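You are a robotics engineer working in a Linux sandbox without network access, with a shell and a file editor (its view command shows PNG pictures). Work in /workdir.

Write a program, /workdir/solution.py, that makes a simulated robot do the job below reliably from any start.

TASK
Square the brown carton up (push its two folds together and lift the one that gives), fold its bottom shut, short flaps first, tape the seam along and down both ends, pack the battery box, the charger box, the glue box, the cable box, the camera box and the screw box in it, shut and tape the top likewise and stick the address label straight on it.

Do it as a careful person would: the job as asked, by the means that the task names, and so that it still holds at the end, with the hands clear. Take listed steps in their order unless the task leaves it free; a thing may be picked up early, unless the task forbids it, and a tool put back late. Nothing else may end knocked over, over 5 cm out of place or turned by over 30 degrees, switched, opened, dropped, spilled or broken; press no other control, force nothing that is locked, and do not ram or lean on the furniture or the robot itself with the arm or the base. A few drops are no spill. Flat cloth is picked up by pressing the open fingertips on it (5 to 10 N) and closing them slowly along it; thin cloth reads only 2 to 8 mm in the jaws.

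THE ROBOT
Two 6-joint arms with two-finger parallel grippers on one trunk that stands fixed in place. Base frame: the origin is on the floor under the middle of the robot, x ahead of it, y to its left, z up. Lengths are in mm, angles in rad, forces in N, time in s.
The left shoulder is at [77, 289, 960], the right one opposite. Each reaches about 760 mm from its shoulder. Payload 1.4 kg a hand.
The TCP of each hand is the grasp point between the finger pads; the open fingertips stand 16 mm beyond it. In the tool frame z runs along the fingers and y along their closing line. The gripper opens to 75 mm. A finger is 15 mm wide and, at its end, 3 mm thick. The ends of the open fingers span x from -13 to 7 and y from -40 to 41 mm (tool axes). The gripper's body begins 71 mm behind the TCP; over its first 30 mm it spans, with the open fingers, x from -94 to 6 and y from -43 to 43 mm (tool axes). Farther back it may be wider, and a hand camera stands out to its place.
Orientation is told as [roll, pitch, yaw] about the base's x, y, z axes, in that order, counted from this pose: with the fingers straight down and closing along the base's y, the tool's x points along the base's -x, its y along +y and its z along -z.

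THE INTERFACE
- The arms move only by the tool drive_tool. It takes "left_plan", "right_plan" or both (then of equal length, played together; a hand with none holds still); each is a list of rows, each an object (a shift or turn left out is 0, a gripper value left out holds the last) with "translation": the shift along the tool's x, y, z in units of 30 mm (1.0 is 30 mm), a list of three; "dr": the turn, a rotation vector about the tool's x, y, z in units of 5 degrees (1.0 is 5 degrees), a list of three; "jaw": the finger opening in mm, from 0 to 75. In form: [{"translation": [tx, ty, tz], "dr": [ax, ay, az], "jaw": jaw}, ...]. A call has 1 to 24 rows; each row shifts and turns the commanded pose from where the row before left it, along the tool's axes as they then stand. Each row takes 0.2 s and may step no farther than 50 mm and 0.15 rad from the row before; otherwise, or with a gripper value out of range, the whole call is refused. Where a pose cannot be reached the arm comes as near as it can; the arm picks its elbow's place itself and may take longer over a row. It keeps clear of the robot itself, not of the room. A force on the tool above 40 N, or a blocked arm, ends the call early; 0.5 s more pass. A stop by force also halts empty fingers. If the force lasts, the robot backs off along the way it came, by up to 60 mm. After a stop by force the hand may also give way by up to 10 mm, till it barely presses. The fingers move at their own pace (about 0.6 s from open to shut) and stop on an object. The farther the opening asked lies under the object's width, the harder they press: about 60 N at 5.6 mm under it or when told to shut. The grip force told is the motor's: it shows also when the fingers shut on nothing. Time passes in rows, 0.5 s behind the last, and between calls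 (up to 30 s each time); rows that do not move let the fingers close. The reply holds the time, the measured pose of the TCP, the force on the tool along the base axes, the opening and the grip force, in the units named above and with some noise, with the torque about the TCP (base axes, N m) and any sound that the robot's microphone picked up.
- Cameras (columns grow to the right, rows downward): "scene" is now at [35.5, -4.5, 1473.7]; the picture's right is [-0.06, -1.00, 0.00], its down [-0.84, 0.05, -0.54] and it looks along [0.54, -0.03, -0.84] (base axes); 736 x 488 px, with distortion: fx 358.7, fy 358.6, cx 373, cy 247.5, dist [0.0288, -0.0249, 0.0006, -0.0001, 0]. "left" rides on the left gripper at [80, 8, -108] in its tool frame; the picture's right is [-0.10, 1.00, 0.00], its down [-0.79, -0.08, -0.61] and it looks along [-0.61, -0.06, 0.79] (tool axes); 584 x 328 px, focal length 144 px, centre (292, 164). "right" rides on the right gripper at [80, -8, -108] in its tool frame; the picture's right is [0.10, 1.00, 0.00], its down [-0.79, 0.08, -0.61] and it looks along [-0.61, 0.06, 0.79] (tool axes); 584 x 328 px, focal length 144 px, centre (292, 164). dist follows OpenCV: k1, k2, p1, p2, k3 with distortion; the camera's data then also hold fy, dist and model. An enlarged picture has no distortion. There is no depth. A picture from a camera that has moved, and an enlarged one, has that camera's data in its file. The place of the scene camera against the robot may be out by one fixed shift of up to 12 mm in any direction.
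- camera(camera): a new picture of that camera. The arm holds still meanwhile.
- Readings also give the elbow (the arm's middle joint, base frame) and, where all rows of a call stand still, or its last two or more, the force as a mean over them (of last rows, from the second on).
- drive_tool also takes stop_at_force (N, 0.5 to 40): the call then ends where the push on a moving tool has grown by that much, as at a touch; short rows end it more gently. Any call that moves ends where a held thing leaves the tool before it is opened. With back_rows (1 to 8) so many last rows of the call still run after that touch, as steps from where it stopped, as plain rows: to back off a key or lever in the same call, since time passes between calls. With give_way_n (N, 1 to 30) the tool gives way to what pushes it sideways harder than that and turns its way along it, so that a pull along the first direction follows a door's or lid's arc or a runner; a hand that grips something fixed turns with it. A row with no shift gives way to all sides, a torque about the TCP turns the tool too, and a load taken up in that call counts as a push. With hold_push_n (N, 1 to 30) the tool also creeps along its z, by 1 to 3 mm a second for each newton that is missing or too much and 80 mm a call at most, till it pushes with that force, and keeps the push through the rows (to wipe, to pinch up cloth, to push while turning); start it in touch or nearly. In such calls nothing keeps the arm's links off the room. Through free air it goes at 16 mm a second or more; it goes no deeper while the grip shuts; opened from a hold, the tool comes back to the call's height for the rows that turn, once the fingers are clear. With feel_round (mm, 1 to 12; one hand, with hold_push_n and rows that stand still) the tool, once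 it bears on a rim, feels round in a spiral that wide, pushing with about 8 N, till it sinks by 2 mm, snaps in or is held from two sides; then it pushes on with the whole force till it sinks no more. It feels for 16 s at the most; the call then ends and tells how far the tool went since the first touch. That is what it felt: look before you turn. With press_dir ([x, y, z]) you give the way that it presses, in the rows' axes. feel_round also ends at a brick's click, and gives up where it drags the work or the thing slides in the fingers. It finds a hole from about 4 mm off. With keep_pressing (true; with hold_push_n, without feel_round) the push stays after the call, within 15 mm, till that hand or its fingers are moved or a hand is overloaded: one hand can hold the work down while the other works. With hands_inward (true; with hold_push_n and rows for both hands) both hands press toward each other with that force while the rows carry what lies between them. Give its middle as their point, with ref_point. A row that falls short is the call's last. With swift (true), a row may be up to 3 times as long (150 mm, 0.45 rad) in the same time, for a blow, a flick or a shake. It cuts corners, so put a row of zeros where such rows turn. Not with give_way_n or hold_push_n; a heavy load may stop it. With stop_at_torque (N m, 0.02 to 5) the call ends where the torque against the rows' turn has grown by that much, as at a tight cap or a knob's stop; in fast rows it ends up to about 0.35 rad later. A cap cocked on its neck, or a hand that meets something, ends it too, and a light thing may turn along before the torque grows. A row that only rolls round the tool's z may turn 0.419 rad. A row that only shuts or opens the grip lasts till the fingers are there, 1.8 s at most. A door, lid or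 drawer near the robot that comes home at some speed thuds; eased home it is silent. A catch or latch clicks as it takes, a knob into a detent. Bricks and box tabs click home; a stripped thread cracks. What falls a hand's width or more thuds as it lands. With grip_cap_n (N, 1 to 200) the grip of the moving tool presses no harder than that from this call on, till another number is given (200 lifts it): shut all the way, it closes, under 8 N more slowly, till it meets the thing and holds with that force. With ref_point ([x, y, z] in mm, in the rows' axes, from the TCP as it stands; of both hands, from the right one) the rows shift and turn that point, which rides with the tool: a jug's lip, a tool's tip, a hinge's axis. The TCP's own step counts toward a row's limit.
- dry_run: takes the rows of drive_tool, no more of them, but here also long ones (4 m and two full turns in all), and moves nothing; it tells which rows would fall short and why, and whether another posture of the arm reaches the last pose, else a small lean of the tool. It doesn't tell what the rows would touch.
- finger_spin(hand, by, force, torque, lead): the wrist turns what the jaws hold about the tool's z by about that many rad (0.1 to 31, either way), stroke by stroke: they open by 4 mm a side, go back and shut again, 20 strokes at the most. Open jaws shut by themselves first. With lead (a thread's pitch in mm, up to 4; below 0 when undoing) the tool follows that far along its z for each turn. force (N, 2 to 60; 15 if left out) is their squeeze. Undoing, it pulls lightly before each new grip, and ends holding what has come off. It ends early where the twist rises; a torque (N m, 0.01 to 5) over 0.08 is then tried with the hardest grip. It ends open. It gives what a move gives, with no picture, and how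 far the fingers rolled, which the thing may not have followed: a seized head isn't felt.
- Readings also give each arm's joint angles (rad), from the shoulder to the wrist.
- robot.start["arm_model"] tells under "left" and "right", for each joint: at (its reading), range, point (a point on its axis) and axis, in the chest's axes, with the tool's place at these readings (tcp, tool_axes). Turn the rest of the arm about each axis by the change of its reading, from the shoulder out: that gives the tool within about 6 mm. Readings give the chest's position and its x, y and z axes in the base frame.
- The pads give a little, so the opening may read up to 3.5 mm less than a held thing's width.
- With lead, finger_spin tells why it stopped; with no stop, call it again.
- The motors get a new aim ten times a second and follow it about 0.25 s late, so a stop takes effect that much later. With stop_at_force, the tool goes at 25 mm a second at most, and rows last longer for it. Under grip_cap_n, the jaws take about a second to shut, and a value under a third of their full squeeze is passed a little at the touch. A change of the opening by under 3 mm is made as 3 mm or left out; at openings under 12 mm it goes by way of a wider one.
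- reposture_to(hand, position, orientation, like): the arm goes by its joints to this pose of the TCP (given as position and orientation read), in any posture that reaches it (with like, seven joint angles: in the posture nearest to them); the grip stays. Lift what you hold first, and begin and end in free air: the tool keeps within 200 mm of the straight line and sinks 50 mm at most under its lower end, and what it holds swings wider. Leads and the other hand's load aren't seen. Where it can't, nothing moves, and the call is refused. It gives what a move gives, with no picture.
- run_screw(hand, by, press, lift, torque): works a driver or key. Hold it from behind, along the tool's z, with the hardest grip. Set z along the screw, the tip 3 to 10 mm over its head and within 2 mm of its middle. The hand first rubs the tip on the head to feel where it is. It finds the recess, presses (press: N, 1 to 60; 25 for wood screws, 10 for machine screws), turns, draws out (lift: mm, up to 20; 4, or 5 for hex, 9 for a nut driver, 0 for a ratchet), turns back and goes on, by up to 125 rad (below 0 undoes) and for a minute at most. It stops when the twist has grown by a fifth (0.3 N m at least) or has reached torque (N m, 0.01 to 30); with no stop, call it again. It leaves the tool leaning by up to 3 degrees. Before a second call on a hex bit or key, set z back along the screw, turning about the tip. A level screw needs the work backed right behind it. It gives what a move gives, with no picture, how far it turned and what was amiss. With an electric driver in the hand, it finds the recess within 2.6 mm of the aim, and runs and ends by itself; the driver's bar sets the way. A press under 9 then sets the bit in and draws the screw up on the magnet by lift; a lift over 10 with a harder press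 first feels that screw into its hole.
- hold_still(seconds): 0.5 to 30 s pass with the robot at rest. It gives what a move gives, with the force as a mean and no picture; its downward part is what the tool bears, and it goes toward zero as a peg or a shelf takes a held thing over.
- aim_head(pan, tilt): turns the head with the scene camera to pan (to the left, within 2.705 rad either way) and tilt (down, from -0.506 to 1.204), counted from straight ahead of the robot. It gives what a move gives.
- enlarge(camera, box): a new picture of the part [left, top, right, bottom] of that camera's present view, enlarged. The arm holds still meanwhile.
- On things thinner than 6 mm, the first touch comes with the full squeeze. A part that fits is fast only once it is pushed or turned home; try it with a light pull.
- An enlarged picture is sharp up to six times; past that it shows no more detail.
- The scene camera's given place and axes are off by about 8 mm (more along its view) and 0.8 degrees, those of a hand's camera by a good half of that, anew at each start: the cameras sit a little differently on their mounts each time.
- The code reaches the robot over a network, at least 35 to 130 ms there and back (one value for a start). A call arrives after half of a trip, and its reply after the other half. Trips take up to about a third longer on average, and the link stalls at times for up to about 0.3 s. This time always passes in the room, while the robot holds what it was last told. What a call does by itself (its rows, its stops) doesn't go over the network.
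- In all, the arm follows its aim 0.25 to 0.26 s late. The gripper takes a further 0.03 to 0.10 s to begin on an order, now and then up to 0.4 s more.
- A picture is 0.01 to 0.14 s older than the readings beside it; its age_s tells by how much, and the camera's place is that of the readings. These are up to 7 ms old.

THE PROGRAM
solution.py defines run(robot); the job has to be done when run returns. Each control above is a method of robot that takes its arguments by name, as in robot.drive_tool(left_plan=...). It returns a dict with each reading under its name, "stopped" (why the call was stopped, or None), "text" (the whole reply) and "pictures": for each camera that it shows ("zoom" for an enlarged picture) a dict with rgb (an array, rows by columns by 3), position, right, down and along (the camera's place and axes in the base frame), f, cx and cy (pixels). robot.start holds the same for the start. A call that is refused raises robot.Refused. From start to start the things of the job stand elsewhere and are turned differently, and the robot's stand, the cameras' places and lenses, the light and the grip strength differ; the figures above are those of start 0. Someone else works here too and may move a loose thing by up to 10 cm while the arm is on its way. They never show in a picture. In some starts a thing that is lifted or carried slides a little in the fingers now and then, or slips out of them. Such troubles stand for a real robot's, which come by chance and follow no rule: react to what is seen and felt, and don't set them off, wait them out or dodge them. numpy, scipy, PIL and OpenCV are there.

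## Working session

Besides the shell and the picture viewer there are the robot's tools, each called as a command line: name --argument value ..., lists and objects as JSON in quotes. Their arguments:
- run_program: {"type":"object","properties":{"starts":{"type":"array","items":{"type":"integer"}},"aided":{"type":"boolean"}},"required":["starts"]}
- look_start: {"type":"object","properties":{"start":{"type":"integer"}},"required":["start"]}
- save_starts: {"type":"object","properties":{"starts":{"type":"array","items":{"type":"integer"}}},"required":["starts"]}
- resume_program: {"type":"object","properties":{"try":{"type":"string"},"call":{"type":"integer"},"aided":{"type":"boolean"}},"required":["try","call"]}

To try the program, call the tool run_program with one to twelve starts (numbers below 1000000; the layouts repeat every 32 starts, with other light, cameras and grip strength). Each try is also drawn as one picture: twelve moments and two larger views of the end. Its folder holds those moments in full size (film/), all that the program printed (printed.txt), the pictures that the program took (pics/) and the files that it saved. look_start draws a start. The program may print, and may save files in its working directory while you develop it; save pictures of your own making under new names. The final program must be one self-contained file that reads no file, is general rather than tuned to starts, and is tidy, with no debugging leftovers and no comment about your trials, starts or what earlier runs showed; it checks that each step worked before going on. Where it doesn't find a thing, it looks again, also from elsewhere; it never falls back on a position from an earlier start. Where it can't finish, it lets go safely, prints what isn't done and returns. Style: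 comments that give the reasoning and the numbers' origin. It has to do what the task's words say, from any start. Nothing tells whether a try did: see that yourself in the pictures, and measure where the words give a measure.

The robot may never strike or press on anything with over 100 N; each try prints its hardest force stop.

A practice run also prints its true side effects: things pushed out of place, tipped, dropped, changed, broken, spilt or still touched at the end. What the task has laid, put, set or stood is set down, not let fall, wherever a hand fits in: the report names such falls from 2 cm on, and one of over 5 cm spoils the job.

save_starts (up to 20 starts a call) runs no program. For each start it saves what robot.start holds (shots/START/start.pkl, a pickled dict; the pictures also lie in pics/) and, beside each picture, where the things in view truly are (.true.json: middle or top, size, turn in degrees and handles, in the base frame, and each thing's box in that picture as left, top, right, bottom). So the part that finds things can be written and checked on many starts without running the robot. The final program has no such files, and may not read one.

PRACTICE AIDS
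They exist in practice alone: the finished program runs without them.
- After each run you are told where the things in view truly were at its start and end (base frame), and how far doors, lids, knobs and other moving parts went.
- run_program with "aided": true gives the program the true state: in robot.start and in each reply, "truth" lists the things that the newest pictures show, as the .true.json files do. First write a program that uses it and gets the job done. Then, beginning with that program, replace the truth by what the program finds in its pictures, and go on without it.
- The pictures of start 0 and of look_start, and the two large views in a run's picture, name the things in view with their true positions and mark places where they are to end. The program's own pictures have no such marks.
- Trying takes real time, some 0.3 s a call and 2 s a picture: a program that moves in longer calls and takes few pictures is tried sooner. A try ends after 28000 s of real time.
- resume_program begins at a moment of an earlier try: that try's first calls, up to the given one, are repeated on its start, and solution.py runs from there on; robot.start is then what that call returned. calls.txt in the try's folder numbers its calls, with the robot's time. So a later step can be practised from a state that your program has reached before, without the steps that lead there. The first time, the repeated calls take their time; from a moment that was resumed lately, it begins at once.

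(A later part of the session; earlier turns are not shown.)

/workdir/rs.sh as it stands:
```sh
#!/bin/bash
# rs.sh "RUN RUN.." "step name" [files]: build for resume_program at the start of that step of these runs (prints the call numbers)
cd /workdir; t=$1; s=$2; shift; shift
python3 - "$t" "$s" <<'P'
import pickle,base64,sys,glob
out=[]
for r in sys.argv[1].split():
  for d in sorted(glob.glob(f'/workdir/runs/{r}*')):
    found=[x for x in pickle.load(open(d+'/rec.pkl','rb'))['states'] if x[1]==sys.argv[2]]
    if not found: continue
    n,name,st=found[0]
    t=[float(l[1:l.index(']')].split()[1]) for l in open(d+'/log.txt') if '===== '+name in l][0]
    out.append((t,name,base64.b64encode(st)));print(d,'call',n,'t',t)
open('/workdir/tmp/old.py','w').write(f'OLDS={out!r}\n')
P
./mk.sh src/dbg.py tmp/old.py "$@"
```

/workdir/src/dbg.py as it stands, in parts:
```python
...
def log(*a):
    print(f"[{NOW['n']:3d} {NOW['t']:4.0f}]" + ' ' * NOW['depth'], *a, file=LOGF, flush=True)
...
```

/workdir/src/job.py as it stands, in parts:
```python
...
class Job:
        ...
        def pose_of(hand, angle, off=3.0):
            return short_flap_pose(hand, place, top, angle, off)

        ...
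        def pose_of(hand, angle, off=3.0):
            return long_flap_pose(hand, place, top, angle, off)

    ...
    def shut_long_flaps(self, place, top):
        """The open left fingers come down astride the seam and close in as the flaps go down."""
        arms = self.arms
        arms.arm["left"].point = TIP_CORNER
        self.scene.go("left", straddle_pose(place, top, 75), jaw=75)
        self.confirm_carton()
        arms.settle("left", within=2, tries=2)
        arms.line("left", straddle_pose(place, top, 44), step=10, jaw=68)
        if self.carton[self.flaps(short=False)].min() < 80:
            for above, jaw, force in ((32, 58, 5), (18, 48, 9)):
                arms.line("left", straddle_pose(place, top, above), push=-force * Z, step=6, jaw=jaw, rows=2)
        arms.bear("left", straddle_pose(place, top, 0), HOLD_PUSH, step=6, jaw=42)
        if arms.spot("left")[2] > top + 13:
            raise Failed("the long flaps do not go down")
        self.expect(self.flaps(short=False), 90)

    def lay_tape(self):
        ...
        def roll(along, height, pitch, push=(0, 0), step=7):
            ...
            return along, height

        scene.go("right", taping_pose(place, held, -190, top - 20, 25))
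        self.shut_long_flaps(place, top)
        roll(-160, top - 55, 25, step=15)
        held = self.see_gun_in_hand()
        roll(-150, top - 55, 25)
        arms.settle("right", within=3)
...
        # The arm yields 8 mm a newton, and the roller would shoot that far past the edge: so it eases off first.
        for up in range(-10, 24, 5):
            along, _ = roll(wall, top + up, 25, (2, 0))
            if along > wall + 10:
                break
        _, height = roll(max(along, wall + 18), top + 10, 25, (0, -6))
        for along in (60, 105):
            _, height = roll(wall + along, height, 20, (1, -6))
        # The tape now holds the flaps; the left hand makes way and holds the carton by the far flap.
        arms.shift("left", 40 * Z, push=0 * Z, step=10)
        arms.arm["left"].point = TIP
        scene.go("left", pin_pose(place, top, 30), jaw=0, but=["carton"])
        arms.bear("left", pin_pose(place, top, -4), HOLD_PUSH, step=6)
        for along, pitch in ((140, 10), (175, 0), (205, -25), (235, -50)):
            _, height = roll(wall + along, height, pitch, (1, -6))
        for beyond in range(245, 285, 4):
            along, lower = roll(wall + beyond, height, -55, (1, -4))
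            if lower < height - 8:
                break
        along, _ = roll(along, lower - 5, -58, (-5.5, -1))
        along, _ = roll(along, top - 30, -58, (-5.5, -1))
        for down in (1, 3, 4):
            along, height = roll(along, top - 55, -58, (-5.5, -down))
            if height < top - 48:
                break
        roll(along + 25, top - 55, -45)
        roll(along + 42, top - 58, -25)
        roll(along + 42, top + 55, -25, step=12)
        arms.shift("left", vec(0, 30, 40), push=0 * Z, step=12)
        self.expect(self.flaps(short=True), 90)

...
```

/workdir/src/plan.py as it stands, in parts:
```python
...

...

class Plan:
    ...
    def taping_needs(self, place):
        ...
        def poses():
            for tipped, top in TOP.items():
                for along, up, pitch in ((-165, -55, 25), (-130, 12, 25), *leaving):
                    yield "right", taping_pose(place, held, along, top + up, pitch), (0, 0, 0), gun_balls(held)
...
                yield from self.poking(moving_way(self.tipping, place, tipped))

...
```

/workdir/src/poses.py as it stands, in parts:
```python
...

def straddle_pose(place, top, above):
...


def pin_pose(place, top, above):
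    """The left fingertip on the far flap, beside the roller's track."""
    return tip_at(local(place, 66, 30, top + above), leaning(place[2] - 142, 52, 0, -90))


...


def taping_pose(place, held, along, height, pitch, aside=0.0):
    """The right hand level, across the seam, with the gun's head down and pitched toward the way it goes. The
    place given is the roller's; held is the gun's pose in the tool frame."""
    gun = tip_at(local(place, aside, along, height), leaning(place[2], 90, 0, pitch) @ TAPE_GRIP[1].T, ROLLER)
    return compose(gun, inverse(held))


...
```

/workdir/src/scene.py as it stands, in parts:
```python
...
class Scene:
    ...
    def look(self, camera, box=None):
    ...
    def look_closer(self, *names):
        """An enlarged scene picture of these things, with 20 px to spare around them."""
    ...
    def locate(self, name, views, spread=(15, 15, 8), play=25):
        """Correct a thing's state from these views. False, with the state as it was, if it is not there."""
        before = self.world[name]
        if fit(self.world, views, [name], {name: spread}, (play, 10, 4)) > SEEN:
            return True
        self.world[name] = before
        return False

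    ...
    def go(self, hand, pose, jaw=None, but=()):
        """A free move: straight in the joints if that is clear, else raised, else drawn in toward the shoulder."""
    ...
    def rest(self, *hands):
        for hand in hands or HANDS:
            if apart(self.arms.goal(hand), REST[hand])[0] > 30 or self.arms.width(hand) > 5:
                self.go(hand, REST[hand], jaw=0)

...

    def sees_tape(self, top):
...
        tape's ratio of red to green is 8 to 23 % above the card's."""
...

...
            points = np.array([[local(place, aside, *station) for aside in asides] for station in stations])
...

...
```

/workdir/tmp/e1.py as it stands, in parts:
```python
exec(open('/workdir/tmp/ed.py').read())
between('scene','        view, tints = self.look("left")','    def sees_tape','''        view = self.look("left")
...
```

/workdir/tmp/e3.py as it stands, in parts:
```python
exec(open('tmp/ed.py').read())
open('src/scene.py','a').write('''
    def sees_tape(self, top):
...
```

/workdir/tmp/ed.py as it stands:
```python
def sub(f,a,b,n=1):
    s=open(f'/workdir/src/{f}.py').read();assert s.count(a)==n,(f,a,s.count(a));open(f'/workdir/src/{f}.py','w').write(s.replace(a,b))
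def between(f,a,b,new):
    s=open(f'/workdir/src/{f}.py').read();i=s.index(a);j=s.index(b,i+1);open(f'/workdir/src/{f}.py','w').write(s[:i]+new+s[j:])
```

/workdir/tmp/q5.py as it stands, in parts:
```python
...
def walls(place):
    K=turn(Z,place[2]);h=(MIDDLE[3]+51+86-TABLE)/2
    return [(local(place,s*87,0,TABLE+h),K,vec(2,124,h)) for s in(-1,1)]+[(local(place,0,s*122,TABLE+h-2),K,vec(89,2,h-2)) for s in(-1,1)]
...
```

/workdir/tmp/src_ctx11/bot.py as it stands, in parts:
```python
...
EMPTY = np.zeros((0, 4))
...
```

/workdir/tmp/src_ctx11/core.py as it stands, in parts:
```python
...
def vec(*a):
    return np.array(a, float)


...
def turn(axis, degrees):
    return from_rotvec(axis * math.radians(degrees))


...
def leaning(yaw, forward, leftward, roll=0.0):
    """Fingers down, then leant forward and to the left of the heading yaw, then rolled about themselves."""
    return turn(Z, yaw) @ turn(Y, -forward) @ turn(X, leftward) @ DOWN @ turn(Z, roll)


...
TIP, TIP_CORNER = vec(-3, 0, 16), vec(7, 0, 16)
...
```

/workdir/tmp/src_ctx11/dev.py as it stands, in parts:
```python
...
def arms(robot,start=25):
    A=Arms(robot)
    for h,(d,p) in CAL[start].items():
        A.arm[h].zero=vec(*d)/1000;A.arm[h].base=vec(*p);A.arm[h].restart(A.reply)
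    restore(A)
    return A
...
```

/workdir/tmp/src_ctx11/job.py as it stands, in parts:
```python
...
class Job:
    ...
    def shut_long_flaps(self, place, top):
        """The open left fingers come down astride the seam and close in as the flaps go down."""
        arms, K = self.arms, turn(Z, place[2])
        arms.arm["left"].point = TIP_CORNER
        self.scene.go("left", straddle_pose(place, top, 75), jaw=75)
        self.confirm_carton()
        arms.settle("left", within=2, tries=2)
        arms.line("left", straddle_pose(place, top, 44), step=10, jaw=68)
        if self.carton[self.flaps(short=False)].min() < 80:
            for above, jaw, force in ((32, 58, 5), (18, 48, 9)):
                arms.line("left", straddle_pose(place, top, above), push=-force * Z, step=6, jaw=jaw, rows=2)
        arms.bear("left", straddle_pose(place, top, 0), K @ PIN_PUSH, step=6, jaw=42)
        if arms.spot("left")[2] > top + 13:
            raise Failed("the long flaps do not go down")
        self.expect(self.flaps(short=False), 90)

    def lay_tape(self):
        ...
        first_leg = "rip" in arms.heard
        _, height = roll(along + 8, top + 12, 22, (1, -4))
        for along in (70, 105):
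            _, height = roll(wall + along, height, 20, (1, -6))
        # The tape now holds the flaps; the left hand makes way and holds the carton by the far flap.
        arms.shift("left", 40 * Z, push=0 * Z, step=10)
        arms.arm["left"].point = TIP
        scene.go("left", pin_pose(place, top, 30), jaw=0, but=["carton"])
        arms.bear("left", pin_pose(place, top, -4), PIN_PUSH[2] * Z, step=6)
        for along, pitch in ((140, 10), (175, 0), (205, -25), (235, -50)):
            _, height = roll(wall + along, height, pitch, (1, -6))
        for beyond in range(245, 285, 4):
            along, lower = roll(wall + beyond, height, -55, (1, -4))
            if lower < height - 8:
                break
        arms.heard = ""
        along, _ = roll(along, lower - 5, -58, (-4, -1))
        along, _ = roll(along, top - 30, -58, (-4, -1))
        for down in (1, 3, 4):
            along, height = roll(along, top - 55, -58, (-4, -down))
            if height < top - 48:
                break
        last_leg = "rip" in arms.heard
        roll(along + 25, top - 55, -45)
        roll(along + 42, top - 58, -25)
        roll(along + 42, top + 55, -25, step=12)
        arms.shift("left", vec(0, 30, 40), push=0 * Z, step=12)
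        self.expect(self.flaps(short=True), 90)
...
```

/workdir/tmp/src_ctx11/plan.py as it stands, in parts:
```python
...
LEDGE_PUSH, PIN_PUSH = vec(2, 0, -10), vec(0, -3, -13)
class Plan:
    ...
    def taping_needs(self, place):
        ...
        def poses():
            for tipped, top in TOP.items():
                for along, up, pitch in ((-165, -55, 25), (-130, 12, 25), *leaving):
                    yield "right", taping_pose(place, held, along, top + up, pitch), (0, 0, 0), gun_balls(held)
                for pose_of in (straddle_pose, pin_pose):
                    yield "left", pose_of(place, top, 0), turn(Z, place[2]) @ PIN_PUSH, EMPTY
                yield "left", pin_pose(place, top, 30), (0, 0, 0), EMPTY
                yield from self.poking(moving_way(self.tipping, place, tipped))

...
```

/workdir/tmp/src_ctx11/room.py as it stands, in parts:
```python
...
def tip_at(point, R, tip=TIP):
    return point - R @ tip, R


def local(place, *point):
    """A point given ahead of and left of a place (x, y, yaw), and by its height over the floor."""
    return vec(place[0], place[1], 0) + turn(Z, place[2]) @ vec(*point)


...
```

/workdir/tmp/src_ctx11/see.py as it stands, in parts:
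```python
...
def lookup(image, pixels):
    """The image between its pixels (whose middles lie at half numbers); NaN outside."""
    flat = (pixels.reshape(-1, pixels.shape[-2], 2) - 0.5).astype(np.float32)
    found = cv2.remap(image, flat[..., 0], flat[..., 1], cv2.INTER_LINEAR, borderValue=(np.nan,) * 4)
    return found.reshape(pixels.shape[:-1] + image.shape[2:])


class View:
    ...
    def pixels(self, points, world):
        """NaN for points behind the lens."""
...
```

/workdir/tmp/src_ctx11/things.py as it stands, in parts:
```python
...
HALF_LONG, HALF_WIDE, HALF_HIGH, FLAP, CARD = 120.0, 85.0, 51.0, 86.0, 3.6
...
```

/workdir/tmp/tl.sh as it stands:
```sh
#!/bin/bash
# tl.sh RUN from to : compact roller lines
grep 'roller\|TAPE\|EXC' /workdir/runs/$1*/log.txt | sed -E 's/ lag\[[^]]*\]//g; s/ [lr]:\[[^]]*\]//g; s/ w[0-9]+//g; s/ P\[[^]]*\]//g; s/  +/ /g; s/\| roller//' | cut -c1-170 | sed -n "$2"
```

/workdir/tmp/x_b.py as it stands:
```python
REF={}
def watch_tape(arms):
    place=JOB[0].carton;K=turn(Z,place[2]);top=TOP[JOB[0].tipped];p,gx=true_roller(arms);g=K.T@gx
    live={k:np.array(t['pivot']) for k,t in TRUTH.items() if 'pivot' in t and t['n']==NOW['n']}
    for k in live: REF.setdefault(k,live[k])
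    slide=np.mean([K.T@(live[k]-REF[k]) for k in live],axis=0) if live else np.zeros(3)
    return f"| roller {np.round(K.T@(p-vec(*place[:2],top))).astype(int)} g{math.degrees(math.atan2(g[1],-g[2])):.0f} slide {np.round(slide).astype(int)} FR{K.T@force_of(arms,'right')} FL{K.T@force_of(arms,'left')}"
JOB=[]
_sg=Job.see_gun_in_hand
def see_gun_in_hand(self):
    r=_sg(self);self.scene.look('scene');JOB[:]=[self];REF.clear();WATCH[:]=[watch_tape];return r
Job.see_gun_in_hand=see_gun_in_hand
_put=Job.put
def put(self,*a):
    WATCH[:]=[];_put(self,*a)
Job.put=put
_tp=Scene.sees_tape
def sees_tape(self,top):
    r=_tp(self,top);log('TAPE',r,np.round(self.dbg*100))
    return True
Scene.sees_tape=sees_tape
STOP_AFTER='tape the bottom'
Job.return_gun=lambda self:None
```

```bash
cd /workdir && cat > tmp/e.py <<'E'
exec(open('tmp/ed.py').read())
between('poses','def straddle_pose(','def pin_pose(','''def straddle_pose(place, top, above):
    """The open left fingers astride the seam, one on each long flap. They stand as upright as the arm's reach
    allows: so they can press hardest."""
    lean = max(25 + (math.hypot(place[0] - 60, place[1] - 300) - 550) / 5, 21) + above / 6
    return tip_at(local(place, 0, 45, top + 1 + above), leaning(place[2], 0, -lean, 90), TIP_CORNER)


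''')
sub('poses','''def taping_pose(''','''def peering_pose(place, top):
    """The right hand beside the far right end wall, which the scene camera cannot see."""
    return tip_at(local(place, 30, -210, top), leaning(place[2], 60, 0))


def taping_pose(''')
sub('plan','LEDGE_PUSH, PIN_PUSH = vec(2, 0, -10), vec(0, -4, -13)','''# The carton slides at about a third of the force that holds it down, and the tape needs 5 N on its walls.
LEDGE_PUSH, HOLD_PUSH = vec(2, 0, -10), vec(0, 0, -18)''')
sub('plan','''                for pose_of in (straddle_pose, pin_pose):
                    yield "left", pose_of(place, top, 0), turn(Z, place[2]) @ PIN_PUSH, EMPTY
                yield "left", pin_pose(place, top, 30), (0, 0, 0), EMPTY
''','''                for pose_of, above in ((straddle_pose, 75), (pin_pose, 30)):
                    yield "left", pose_of(place, top, 0), HOLD_PUSH, EMPTY
                    yield "left", pose_of(place, top, above), (0, 0, 0), EMPTY
''')
sub('job','arms, K = self.arms, turn(Z, place[2])\n        arms.arm["left"].point = TIP_CORNER','arms = self.arms\n        arms.arm["left"].point = TIP_CORNER')
sub('job','K @ PIN_PUSH, step=6, jaw=42','HOLD_PUSH, step=6, jaw=42')
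sub('job','PIN_PUSH[2] * Z','HOLD_PUSH')
between('job','''        wall, _ = roll(-135, top - 55, 25, (4.5, 0), step=4)''','''        # The arm yields 8 mm''','''        wall, _ = roll(-135, top - 55, 25, (5.5, 0), step=4)
        wall, _ = roll(min(wall, -130), top - 21, 25, (5.5, 0))
''')
sub('job','max(along, wall + 22)','max(along, wall + 18)')
sub('job','(-4, -1))','(-5.5, -1))',2)
sub('job','(-4, -down))','(-5.5, -down))')
between('scene','    def sees_tape(self, top):','''        self.dbg =''','''    def sees_tape(self, top):
        """Whether the card is redder in the middle than beside it, all along the seam and down both end walls. The
        tape's ratio of red to green is 8 to 23 % above the card's."""
        place, from_head = self.world["carton"], self.look_closer("carton")
        self.go("right", peering_pose(place, top))
        from_hand = self.look("right")
        self.rest("right")

        def redness(view, stations, *asides):
            points = np.array([[local(place, aside, *station) for aside in asides] for station in stations])
            return lookup(np.log((view.rgb[..., 0] + 1) / (view.rgb[..., 1] + 1)), view.pixels(points, self.world)).mean(1)

        seam = [(along, top) for along in range(-100, 101, 25)]
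        near, far = ([(end * (HALF_LONG + CARD), top - down) for down in (18, 32)] for end in (1, -1))
        more = np.concatenate([redness(*seen, -11, -7, 7, 11) - redness(*seen, -60, -45, 45, 60) for seen in ((from_head, seam + near), (from_hand, far))])
''')
s=open('src/scene.py').read();i=s.index('        self.dbg =');open('src/scene.py','w').write(s[:i]+'        self.dbg = more\n        return bool(np.all(more > 0.04))\n')
s=open('tmp/x_b.py').read();i=s.index("    c=JOB[0].carton;self.go");j=s.index("    return True")
open('tmp/x_b.py','w').write(s[:i]+s[j:])
E
python3 tmp/e.py && tail -22 src/scene.py && ./rs.sh "072" "tape the bottom" tmp/x_b.py >/dev/null
```

```text
        view = self.look("left")
        spots = np.array([[local(self.world["carton"], a, b, TABLE + 30) for a in range(-80, 81, 3)] for b in range(-110, 111, 3)])
        like = lookup(view.likeliest(material_of(name)).astype(np.float32), view.pixels(spots, self.world))
        return np.sum(like > 0.4) * 3 ** 2 > 600

    def sees_tape(self, top):
        """Whether the card is redder in the middle than beside it, all along the seam and down both end walls. The
        tape's ratio of red to green is 8 to 23 % above the card's."""
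        place, from_head = self.world["carton"], self.look_closer("carton")
        self.go("right", peering_pose(place, top))
        from_hand = self.look("right")
        self.rest("right")

        def redness(view, stations, *asides):
            points = np.array([[local(place, aside, *station) for aside in asides] for station in stations])
            return lookup(np.log((view.rgb[..., 0] + 1) / (view.rgb[..., 1] + 1)), view.pixels(points, self.world)).mean(1)

        seam = [(along, top) for along in range(-100, 101, 25)]
        near, far = ([(end * (HALF_LONG + CARD), top - down) for down in (18, 32)] for end in (1, -1))
        more = np.concatenate([redness(*seen, -11, -7, 7, 11) - redness(*seen, -60, -45, 45, 60) for seen in ((from_head, seam + near), (from_hand, far))])
        self.dbg = more
        return bool(np.all(more > 0.04))
```

resume_program --try "runs/072_start26" --call 218 --aided true

```text
start 26: the program ran to its end; ended at 581 s after 97 calls; force stops 0; side effects: none; picture: runs/077_start26/film.png
truly, at the start (base frame, mm): brown carton middle [390.0, -155.0, 742.0], turned -90.0 degrees; battery box middle [256.0, 39.0, 749.0], turned 30.0 degrees; brown carton inside top [345.0, -155.0, 828.0], turned -90.0 degrees; charger box middle [313.0, 295.0, 757.0], turned 63.0 degrees; glue box middle [221.0, 191.0, 753.0], turned -89.0 degrees; cable box middle [287.0, 148.0, 752.0], turned 101.0 degrees; camera box middle [505.0, 207.0, 751.0], turned 126.0 degrees; screw box middle [414.0, 137.0, 750.0], turned -177.0 degrees; address label middle [565.0, 100.0, 815.0], turned -90.0 degrees; brown carton left bottom flap middle [300.0, -120.0, 749.0], turned to 0.0 degrees (shut 90.0, open 0.0); brown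 carton front bottom flap middle [296.0, -155.0, 742.0], turned to 0.0 degrees (shut 90.0, open 0.0); brown carton left wall middle [390.0, -120.0, 749.0], turned to 2.0 degrees (shut 90.0, open 0.0); brown carton left top flap middle [480.0, -120.0, 749.0], turned to 0.0 degrees (shut 90.0, open 0.0); brown carton front top flap middle [484.0, -155.0, 742.0], turned to 0.0 degrees (shut 90.0, open 0.0); brown carton back bottom flap middle [296.0, -325.0, 752.0], turned to 0.0 degrees (shut 90.0, open 0.0); brown carton back wall middle [390.0, -325.0, 752.0], turned to 178.0 degrees (shut 90.0, open 0.0)
truly, at the end (base frame, mm): brown carton middle [351.0, -175.0, 876.0], turned -46.0 degrees; battery box middle [247.0, 371.0, 749.0], turned -89.0 degrees; brown carton inside top [413.0, -115.0, 921.0], turned -46.0 degrees; charger box middle [313.0, 295.0, 757.0], turned 63.0 degrees; glue box middle [221.0, 191.0, 753.0], turned -89.0 degrees; cable box middle [287.0, 148.0, 752.0], turned 101.0 degrees; camera box middle [505.0, 207.0, 751.0], turned 126.0 degrees; screw box middle [414.0, 137.0, 750.0], turned -177.0 degrees; address label middle [565.0, 100.0, 815.0], turned -90.0 degrees; red tape gun middle [406.0, -675.0, 769.0], turned 5.0 degrees
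truly, parts that move: brown carton left bottom flap turns from 90 (shut) to 0 (open) degrees: 0 at the start, 0 to 94.4 on the way, 94.2 at the end; brown carton front bottom flap turns from 90 (shut) to 0 (open) degrees: 0 at the start, 0 to 90.4 on the way, 90.3 at the end; brown carton left wall turns from 90 (shut) to 0 (open) degrees: 2 at the start, 2 to 90.1 on the way, 88.5 at the end; brown carton left top flap turns from 90 (shut) to 0 (open) degrees: 0 at the start, 0 to 0 on the way, 0 at the end; brown carton front top flap turns from 90 (shut) to 0 (open) degrees: 0 at the start, 0 to 2.5 on the way, 0.7 at the end; brown carton back bottom flap turns from 90 (shut) to 0 (open) degrees: 0 at the start, 0 to 90.4 on the way, 90.3 at the end; brown carton back wall turns from 90 (shut) to 0 (open) degrees: 178 at the start, 89.9 to 178 on the way, 91.5 at the end; brown carton right wall turns from 90 (shut) to 0 (open) degrees: 90.1 at the start, 88.5 to 90.1 on the way, 88.5 at the end
Not done: tape the bottom; stand it upright; pack the battery box; pack the charger box; pack the glue box; pack the cable box; pack the camera box; pack the screw box; fold the top flaps; tape the top; stick the label on
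```

resume_program --try "runs/072_start0" --call 280 --aided true

```text
start 0: the program ran to its end; ended at 678 s after 93 calls; force stops 0; side effects: none; picture: runs/078_start0/film.png
truly, at the start (base frame, mm): battery box middle [346.0, 21.0, 749.0], turned -77.0 degrees; brown carton inside top [457.0, -125.0, 828.0], turned -102.0 degrees; charger box middle [384.0, 131.0, 757.0], turned -24.0 degrees; glue box middle [626.0, 223.0, 753.0], turned -175.0 degrees; cable box middle [577.0, 56.0, 752.0], turned -111.0 degrees; camera box middle [453.0, 259.0, 751.0], turned 21.0 degrees; screw box middle [490.0, 66.0, 750.0], turned -156.0 degrees; address label middle [674.0, 63.0, 815.0], turned -78.0 degrees; brown carton left bottom flap middle [420.0, -82.0, 749.0], turned to 0.0 degrees (shut 90.0, open 0.0); brown carton front bottom flap middle [409.0, -115.0, 742.0], turned to 0.0 degrees (shut 90.0, open 0.0); brown carton back bottom flap middle [375.0, -282.0, 752.0], turned to 0.0 degrees (shut 90.0, open 0.0); brown carton left wall middle [508.0, -100.0, 749.0], turned to 2.0 degrees (shut 90.0, open 0.0); brown carton back wall middle [467.0, -300.0, 752.0], turned to 178.0 degrees (shut 90.0, open 0.0); brown carton left top flap middle [596.0, -118.0, 749.0], turned to 0.0 degrees (shut 90.0, open 0.0); label feeder middle [700.0, 68.0, 777.0], turned -78.0 degrees
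truly, at the end (base frame, mm): brown carton middle [370.0, -156.0, 876.0], turned -44.0 degrees; battery box middle [489.0, 369.0, 749.0], turned -89.0 degrees; brown carton inside top [429.0, -94.0, 921.0], turned -44.0 degrees; charger box middle [328.0, 385.0, 757.0], turned -90.0 degrees; glue box middle [357.0, 218.0, 753.0], turned -180.0 degrees; cable box middle [340.0, 294.0, 752.0], turned -180.0 degrees; camera box middle [453.0, 259.0, 751.0], turned 21.0 degrees; screw box middle [403.0, 399.0, 750.0], turned -180.0 degrees; address label middle [674.0, 63.0, 815.0], turned -78.0 degrees; red tape gun middle [413.0, -664.0, 769.0], turned 18.0 degrees
truly, parts that move: brown carton left bottom flap turns from 90 (shut) to 0 (open) degrees: 0 at the start, 0 to 90.4 on the way, 90.2 at the end; brown carton front bottom flap turns from 90 (shut) to 0 (open) degrees: 0 at the start, 0 to 90.3 on the way, 90.2 at the end; brown carton back bottom flap turns from 90 (shut) to 0 (open) degrees: 0 at the start, 0 to 90.3 on the way, 90.3 at the end; brown carton left wall turns from 90 (shut) to 0 (open) degrees: 2 at the start, 2 to 91.5 on the way, 90.3 at the end; brown carton back wall turns from 90 (shut) to 0 (open) degrees: 178 at the start, 88.5 to 178 on the way, 89.7 at the end; brown carton left top flap turns from 90 (shut) to 0 (open) degrees: 0 at the start, 0 to 1 on the way, 1 at the end; brown carton front top flap turns from 90 (shut) to 0 (open) degrees: 0.9 at the start, 0.4 to 2.2 on the way, 0.8 at the end; brown carton back top flap turns from 90 (shut) to 0 (open) degrees: 0.1 at the start, 0.1 to 0.9 on the way, 0.9 at the end
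Not done: tape the bottom; stand it upright; pack the battery box; pack the charger box; pack the glue box; pack the cable box; pack the camera box; pack the screw box; fold the top flaps; tape the top; stick the label on
```

```bash
cd /workdir && ls -d runs/07[7-9]*; tmp/tl.sh 077 '1,40p'; tmp/tl.sh 078 '1,12p;20,40p'; python3 tmp/fw.py 077 078
```

```text
runs/077_start26
runs/078_start0
[ 50 487] m2  [ -11 -148 -54] g25 slide [0 0 0] FR[-1.2 -0.3 0.1] FL[ -0.5 -0.4 -17.8]
[ 51 488] m1  [ -10 -149 -49] g25 slide [0 0 0] FR[-1.6 -0.5 0.7] FL[ -0.5 -0.3 -17.5]
[ 52 489] m4 rip  [ -6 -142 -48] g24 slide [0 0 0] FR[ 0.9 5.8 -1. ] FL[ -0.5 -0.3 -17.6]
[ 53 491] m5 rip  [ -6 -142 -16] g24 slide [0 0 0] FR[ 0.8 5.9 -0.5] FL[ -0.5 -0.3 -17.6]
[ 54 492] m2  [ -4 -141 -6] g24 slide [0 0 0] FR[0.4 2.4 0.1] FL[ -0.5 -0.3 -17.6]
[ 55 492] m1  [ -3 -140 -2] g24 slide [0 0 0] FR[-0.1 2.4 0.2] FL[ -0.5 -0.3 -17.6]
[ 56 493] m1  [ -3 -137 4] g25 slide [0 0 0] FR[-0.8 1.9 -0.1] FL[ -0.5 -0.3 -17.6]
[ 57 494] m1  [ -4 -122 12] g28 slide [0 0 0] FR[-2.1 0.6 0.7] FL[ -0.5 -0.3 -17.6]
[ 58 495] m3 rip  [ -7 -114 11] g26 slide [0 0 0] FR[ 0.5 -0. -4.5] FL[ -0.5 -0.3 -17.6]
[ 59 498] m9 rip  [ -7 -67 10] g21 slide [0 0 0] FR[-0.1 0.2 -5.9] FL[ -0.5 -0.3 -17.5]
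[ 60 500] m7 rip, rip  [ -8 -24 10] g21 slide [0 0 0] FR[ 1.4 1. -6.2] FL[ -0.5 -0.3 -17.5]
[ 61 501] m4  [ -6 -22 11] g21 slide [0 0 0] FR[ 1.4 0.9 -6.3] FL[-0.3 0.5 0.8]
[ 62 503] m9  [ -6 -22 11] g21 slide [0 0 0] FR[ 1.4 0.9 -6.3] FL[ 0. -1.6 0.5]
[ 63 505] m6  [ -6 -22 11] g21 slide [-2 0 0] FR[ 1.5 0.9 -6.3] FL[ -1.2 -3. -13.6]
[ 64 506] m2 LEAD79/0.19  [ -6 -22 11] g21 slide [-3 0 0] FR[ 1.5 0.9 -6.3] FL[ -1.2 -2.9 -13.9]
[ 65 507] m2 LEAD79/0.20  [ -6 -22 11] g21 slide [-3 0 0] FR[ 1.4 0.9 -6.2] FL[ -1.2 -2.8 -14.1]
[ 66 510] m10 rip  [-5 13 10] g10 slide [-3 0 0] FR[-1.3 -0.1 -5.6] FL[ -1.2 -2.8 -14.1]
[ 67 512] m10 rip, rip  [-1 45 11] g0 slide [-3 0 0] FR[-2. 0.1 -4.8] FL[ -1.2 -2.8 -14. ]
[ 68 516] m17 rip  [-3 75 10] g-25 slide [-3 0 0] FR[ 2.1 -0.6 -7.1] FL[ -1.1 -2.7 -14. ]
[ 69 520] m17 rip, rip  [ 0 101 9] g-51 slide [-3 0 0] FR[-1. 1.5 -4.2] FL[ -1.1 -2.7 -14.1]
[ 70 522] m4  [ -1 111 9] g-56 slide [-3 0 0] FR[-1. 1.4 -3. ] FL[ -1.1 -2.6 -14.1]
[ 71 522] m1  [ -2 121 6] g-55 slide [-3 0 0] FR[-0.2 0.4 -3.6] FL[ -1.1 -2.6 -14.1]
[ 72 523] m1  [ -2 135 -12] g-52 slide [-3 0 0] FR[-1.1 0.4 0.1] FL[ -1.1 -2.6 -14.1]
[ 73 525] m7 rip  [-10 130 -17] g-61 slide [-3 0 0] FR[-0.6 -3.4 0.8] FL[ -1.1 -2.3 -14. ]
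[ 74 526] m3 rip  [ -5 127 -27] g-60 slide [-2 -4 0] FR[ 2.4 -6.4 -1.4] FL[ -1.1 -1.6 -13.9]
[ 75 528] m4 rip  [ -1 124 -50] g-60 slide [-1 -6 0] FR[ 2.2 -6.5 -1.5] FL[ -0.9 -1.1 -13.7]
[ 76 529] m5  [ 2 150 -53] g-46 slide [-1 -6 0] FR[ 0.7 -0.6 -1.1] FL[ -0.9 -1.1 -13.7]
[ 77 531] m8  [ 0 167 -55] g-25 slide [-1 -6 0] FR[ 1.1 -0.4 -1.9] FL[ -0.9 -1.1 -13.7]
[ 78 534] m10 snap  [ -2 167 55] g-25 slide [-1 -6 0] FR[-2.2 0.2 0.8] FL[ -0.9 -1.1 -13.7]
[ 79 535] m5  [ -3 168 55] g-25 slide [ 4 -1 0] FR[-2.2 0.2 0.8] FL[1.3 1.3 1.8]
[ 80 540] m22  [ -2 167 55] g-25 slide [3 0 0] FR[-2.1 0.2 0.7] FL[-0.8 0.3 -1.5]
[ 97 581] TAPE True [18. 17. 17. 16. 16. 15. 14. 14. 13. 16. 15. 15. 15.]
[ 50 588] m2  [ -2 -139 -51] g27 slide [0 0 0] FR[-0.9 -0.5 0.6] FL[ 0. -1.5 -19. ]
[ 51 589] m1  [ -4 -139 -47] g26 slide [0 0 0] FR[-0.5 -0.4 1.2] FL[ 0. -1.5 -19. ]
[ 52 590] m4 rip  [ -2 -133 -48] g25 slide [0 0 0] FR[ 2.2 6.4 -0.9] FL[ 0. -1.5 -19. ]
[ 53 592] m5 rip  [ 2 -132 -14] g25 slide [0 0 0] FR[0.9 5.8 0. ] FL[ 0. -1.5 -19. ]
[ 54 593] m2  [ 6 -131 -2] g25 slide [0 0 0] FR[ 0.4 2.6 -0.5] FL[ 0. -1.5 -18.9]
[ 55 594] m1  [ 2 -122 8] g26 slide [0 0 0] FR[-0.3 1.4 -0. ] FL[ 0. -1.5 -18.9]
[ 56 595] m1  [ 2 -111 11] g28 slide [0 0 0] FR[-0.8 0.1 0.7] FL[ 0. -1.4 -18.7]
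[ 57 596] m3 rip  [ 1 -106 12] g26 slide [0 0 0] FR[ 1. 0.3 -5. ] FL[ 0. -1.4 -18.7]
[ 58 598] m9 rip  [ 4 -63 10] g21 slide [0 0 0] FR[ 0.8 1.1 -6.6] FL[ 0. -1.4 -18.7]
[ 59 600] m7 rip  [ 3 -15 12] g22 slide [0 0 0] FR[ 0.7 1. -6.4] FL[ 0. -1.4 -18.7]
[ 60 602] m4 rip  [ 3 -15 12] g22 slide [0 0 0] FR[ 0.6 1. -6.2] FL[0.1 1.4 3. ]
[ 61 604] m9  [ 3 -15 12] g22 slide [0 0 0] FR[ 0.6 1. -6.2] FL[-0.6 -0.9 -0.1]
[ 69 622] m4  [ 7 129 7] g-53 slide [-2 0 0] FR[-0.8 0.7 -2.8] FL[ -1.5 -2.5 -15.5]
[ 70 623] m1  [ 2 140 -11] g-51 slide [-2 0 0] FR[-1.5 0.7 0.5] FL[ -1.5 -2.5 -15.5]
[ 71 625] m6 rip  [ -6 139 -24] g-58 slide [-2 0 0] FR[-0.7 -4.1 1.1] FL[ -1.5 -2.4 -15.5]
[ 72 626] m3  [ 3 140 -35] g-57 slide [-2 0 0] FR[ 2. -6.7 -1.6] FL[ -1.5 -2.4 -15.5]
[ 73 628] m4 rip  [ 5 139 -60] g-57 slide [-2 0 0] FR[ 1.7 -6.7 -1.6] FL[ -1.5 -2.5 -15.5]
[ 74 629] m5  [ 10 165 -49] g-44 slide [-2 0 0] FR[ 1.1 -0.5 -1. ] FL[ -1.5 -2.5 -15.5]
[ 75 632] m8  [ 8 182 -51] g-23 slide [-2 0 0] FR[-1. 0.2 -0. ] FL[ -1.5 -2.5 -15.5]
[ 76 634] m10 snap  [ 5 183 62] g-23 slide [-2 0 0] FR[-4.7 0.9 3.9] FL[ -1.5 -2.4 -15.5]
[ 77 636] m5  [ 5 183 62] g-23 slide [4 5 0] FR[-4.4 0.8 3.6] FL[0.4 0.8 0.8]
[ 78 641] m22  [ 5 183 63] g-23 slide [4 5 0] FR[-4.3 0.7 3.5] FL[-0.7 0.3 -0.2]
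[ 93 678] TAPE True [18. 18. 17. 16. 16. 14. 13. 11. 9. 15. 15. 16. 18.]
```

View /workdir/tmp/t.png

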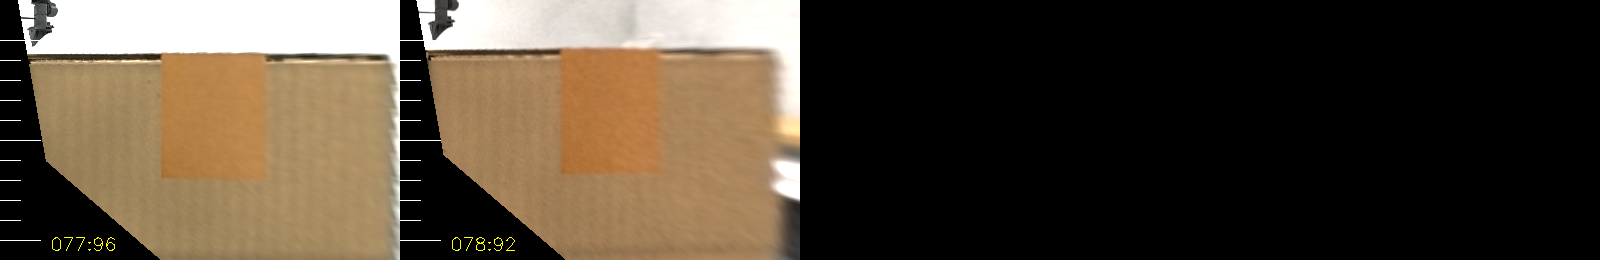

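```bash
cd /workdir && wc -l src/*.py
```

```text
   218 src/bot.py
   154 src/core.py
   109 src/dbg.py
   119 src/dev.py
    83 src/find.py
   707 src/job.py
   200 src/plan.py
   173 src/poses.py
    84 src/room.py
   230 src/scene.py
   211 src/see.py
   105 src/things.py
  2393 total
```

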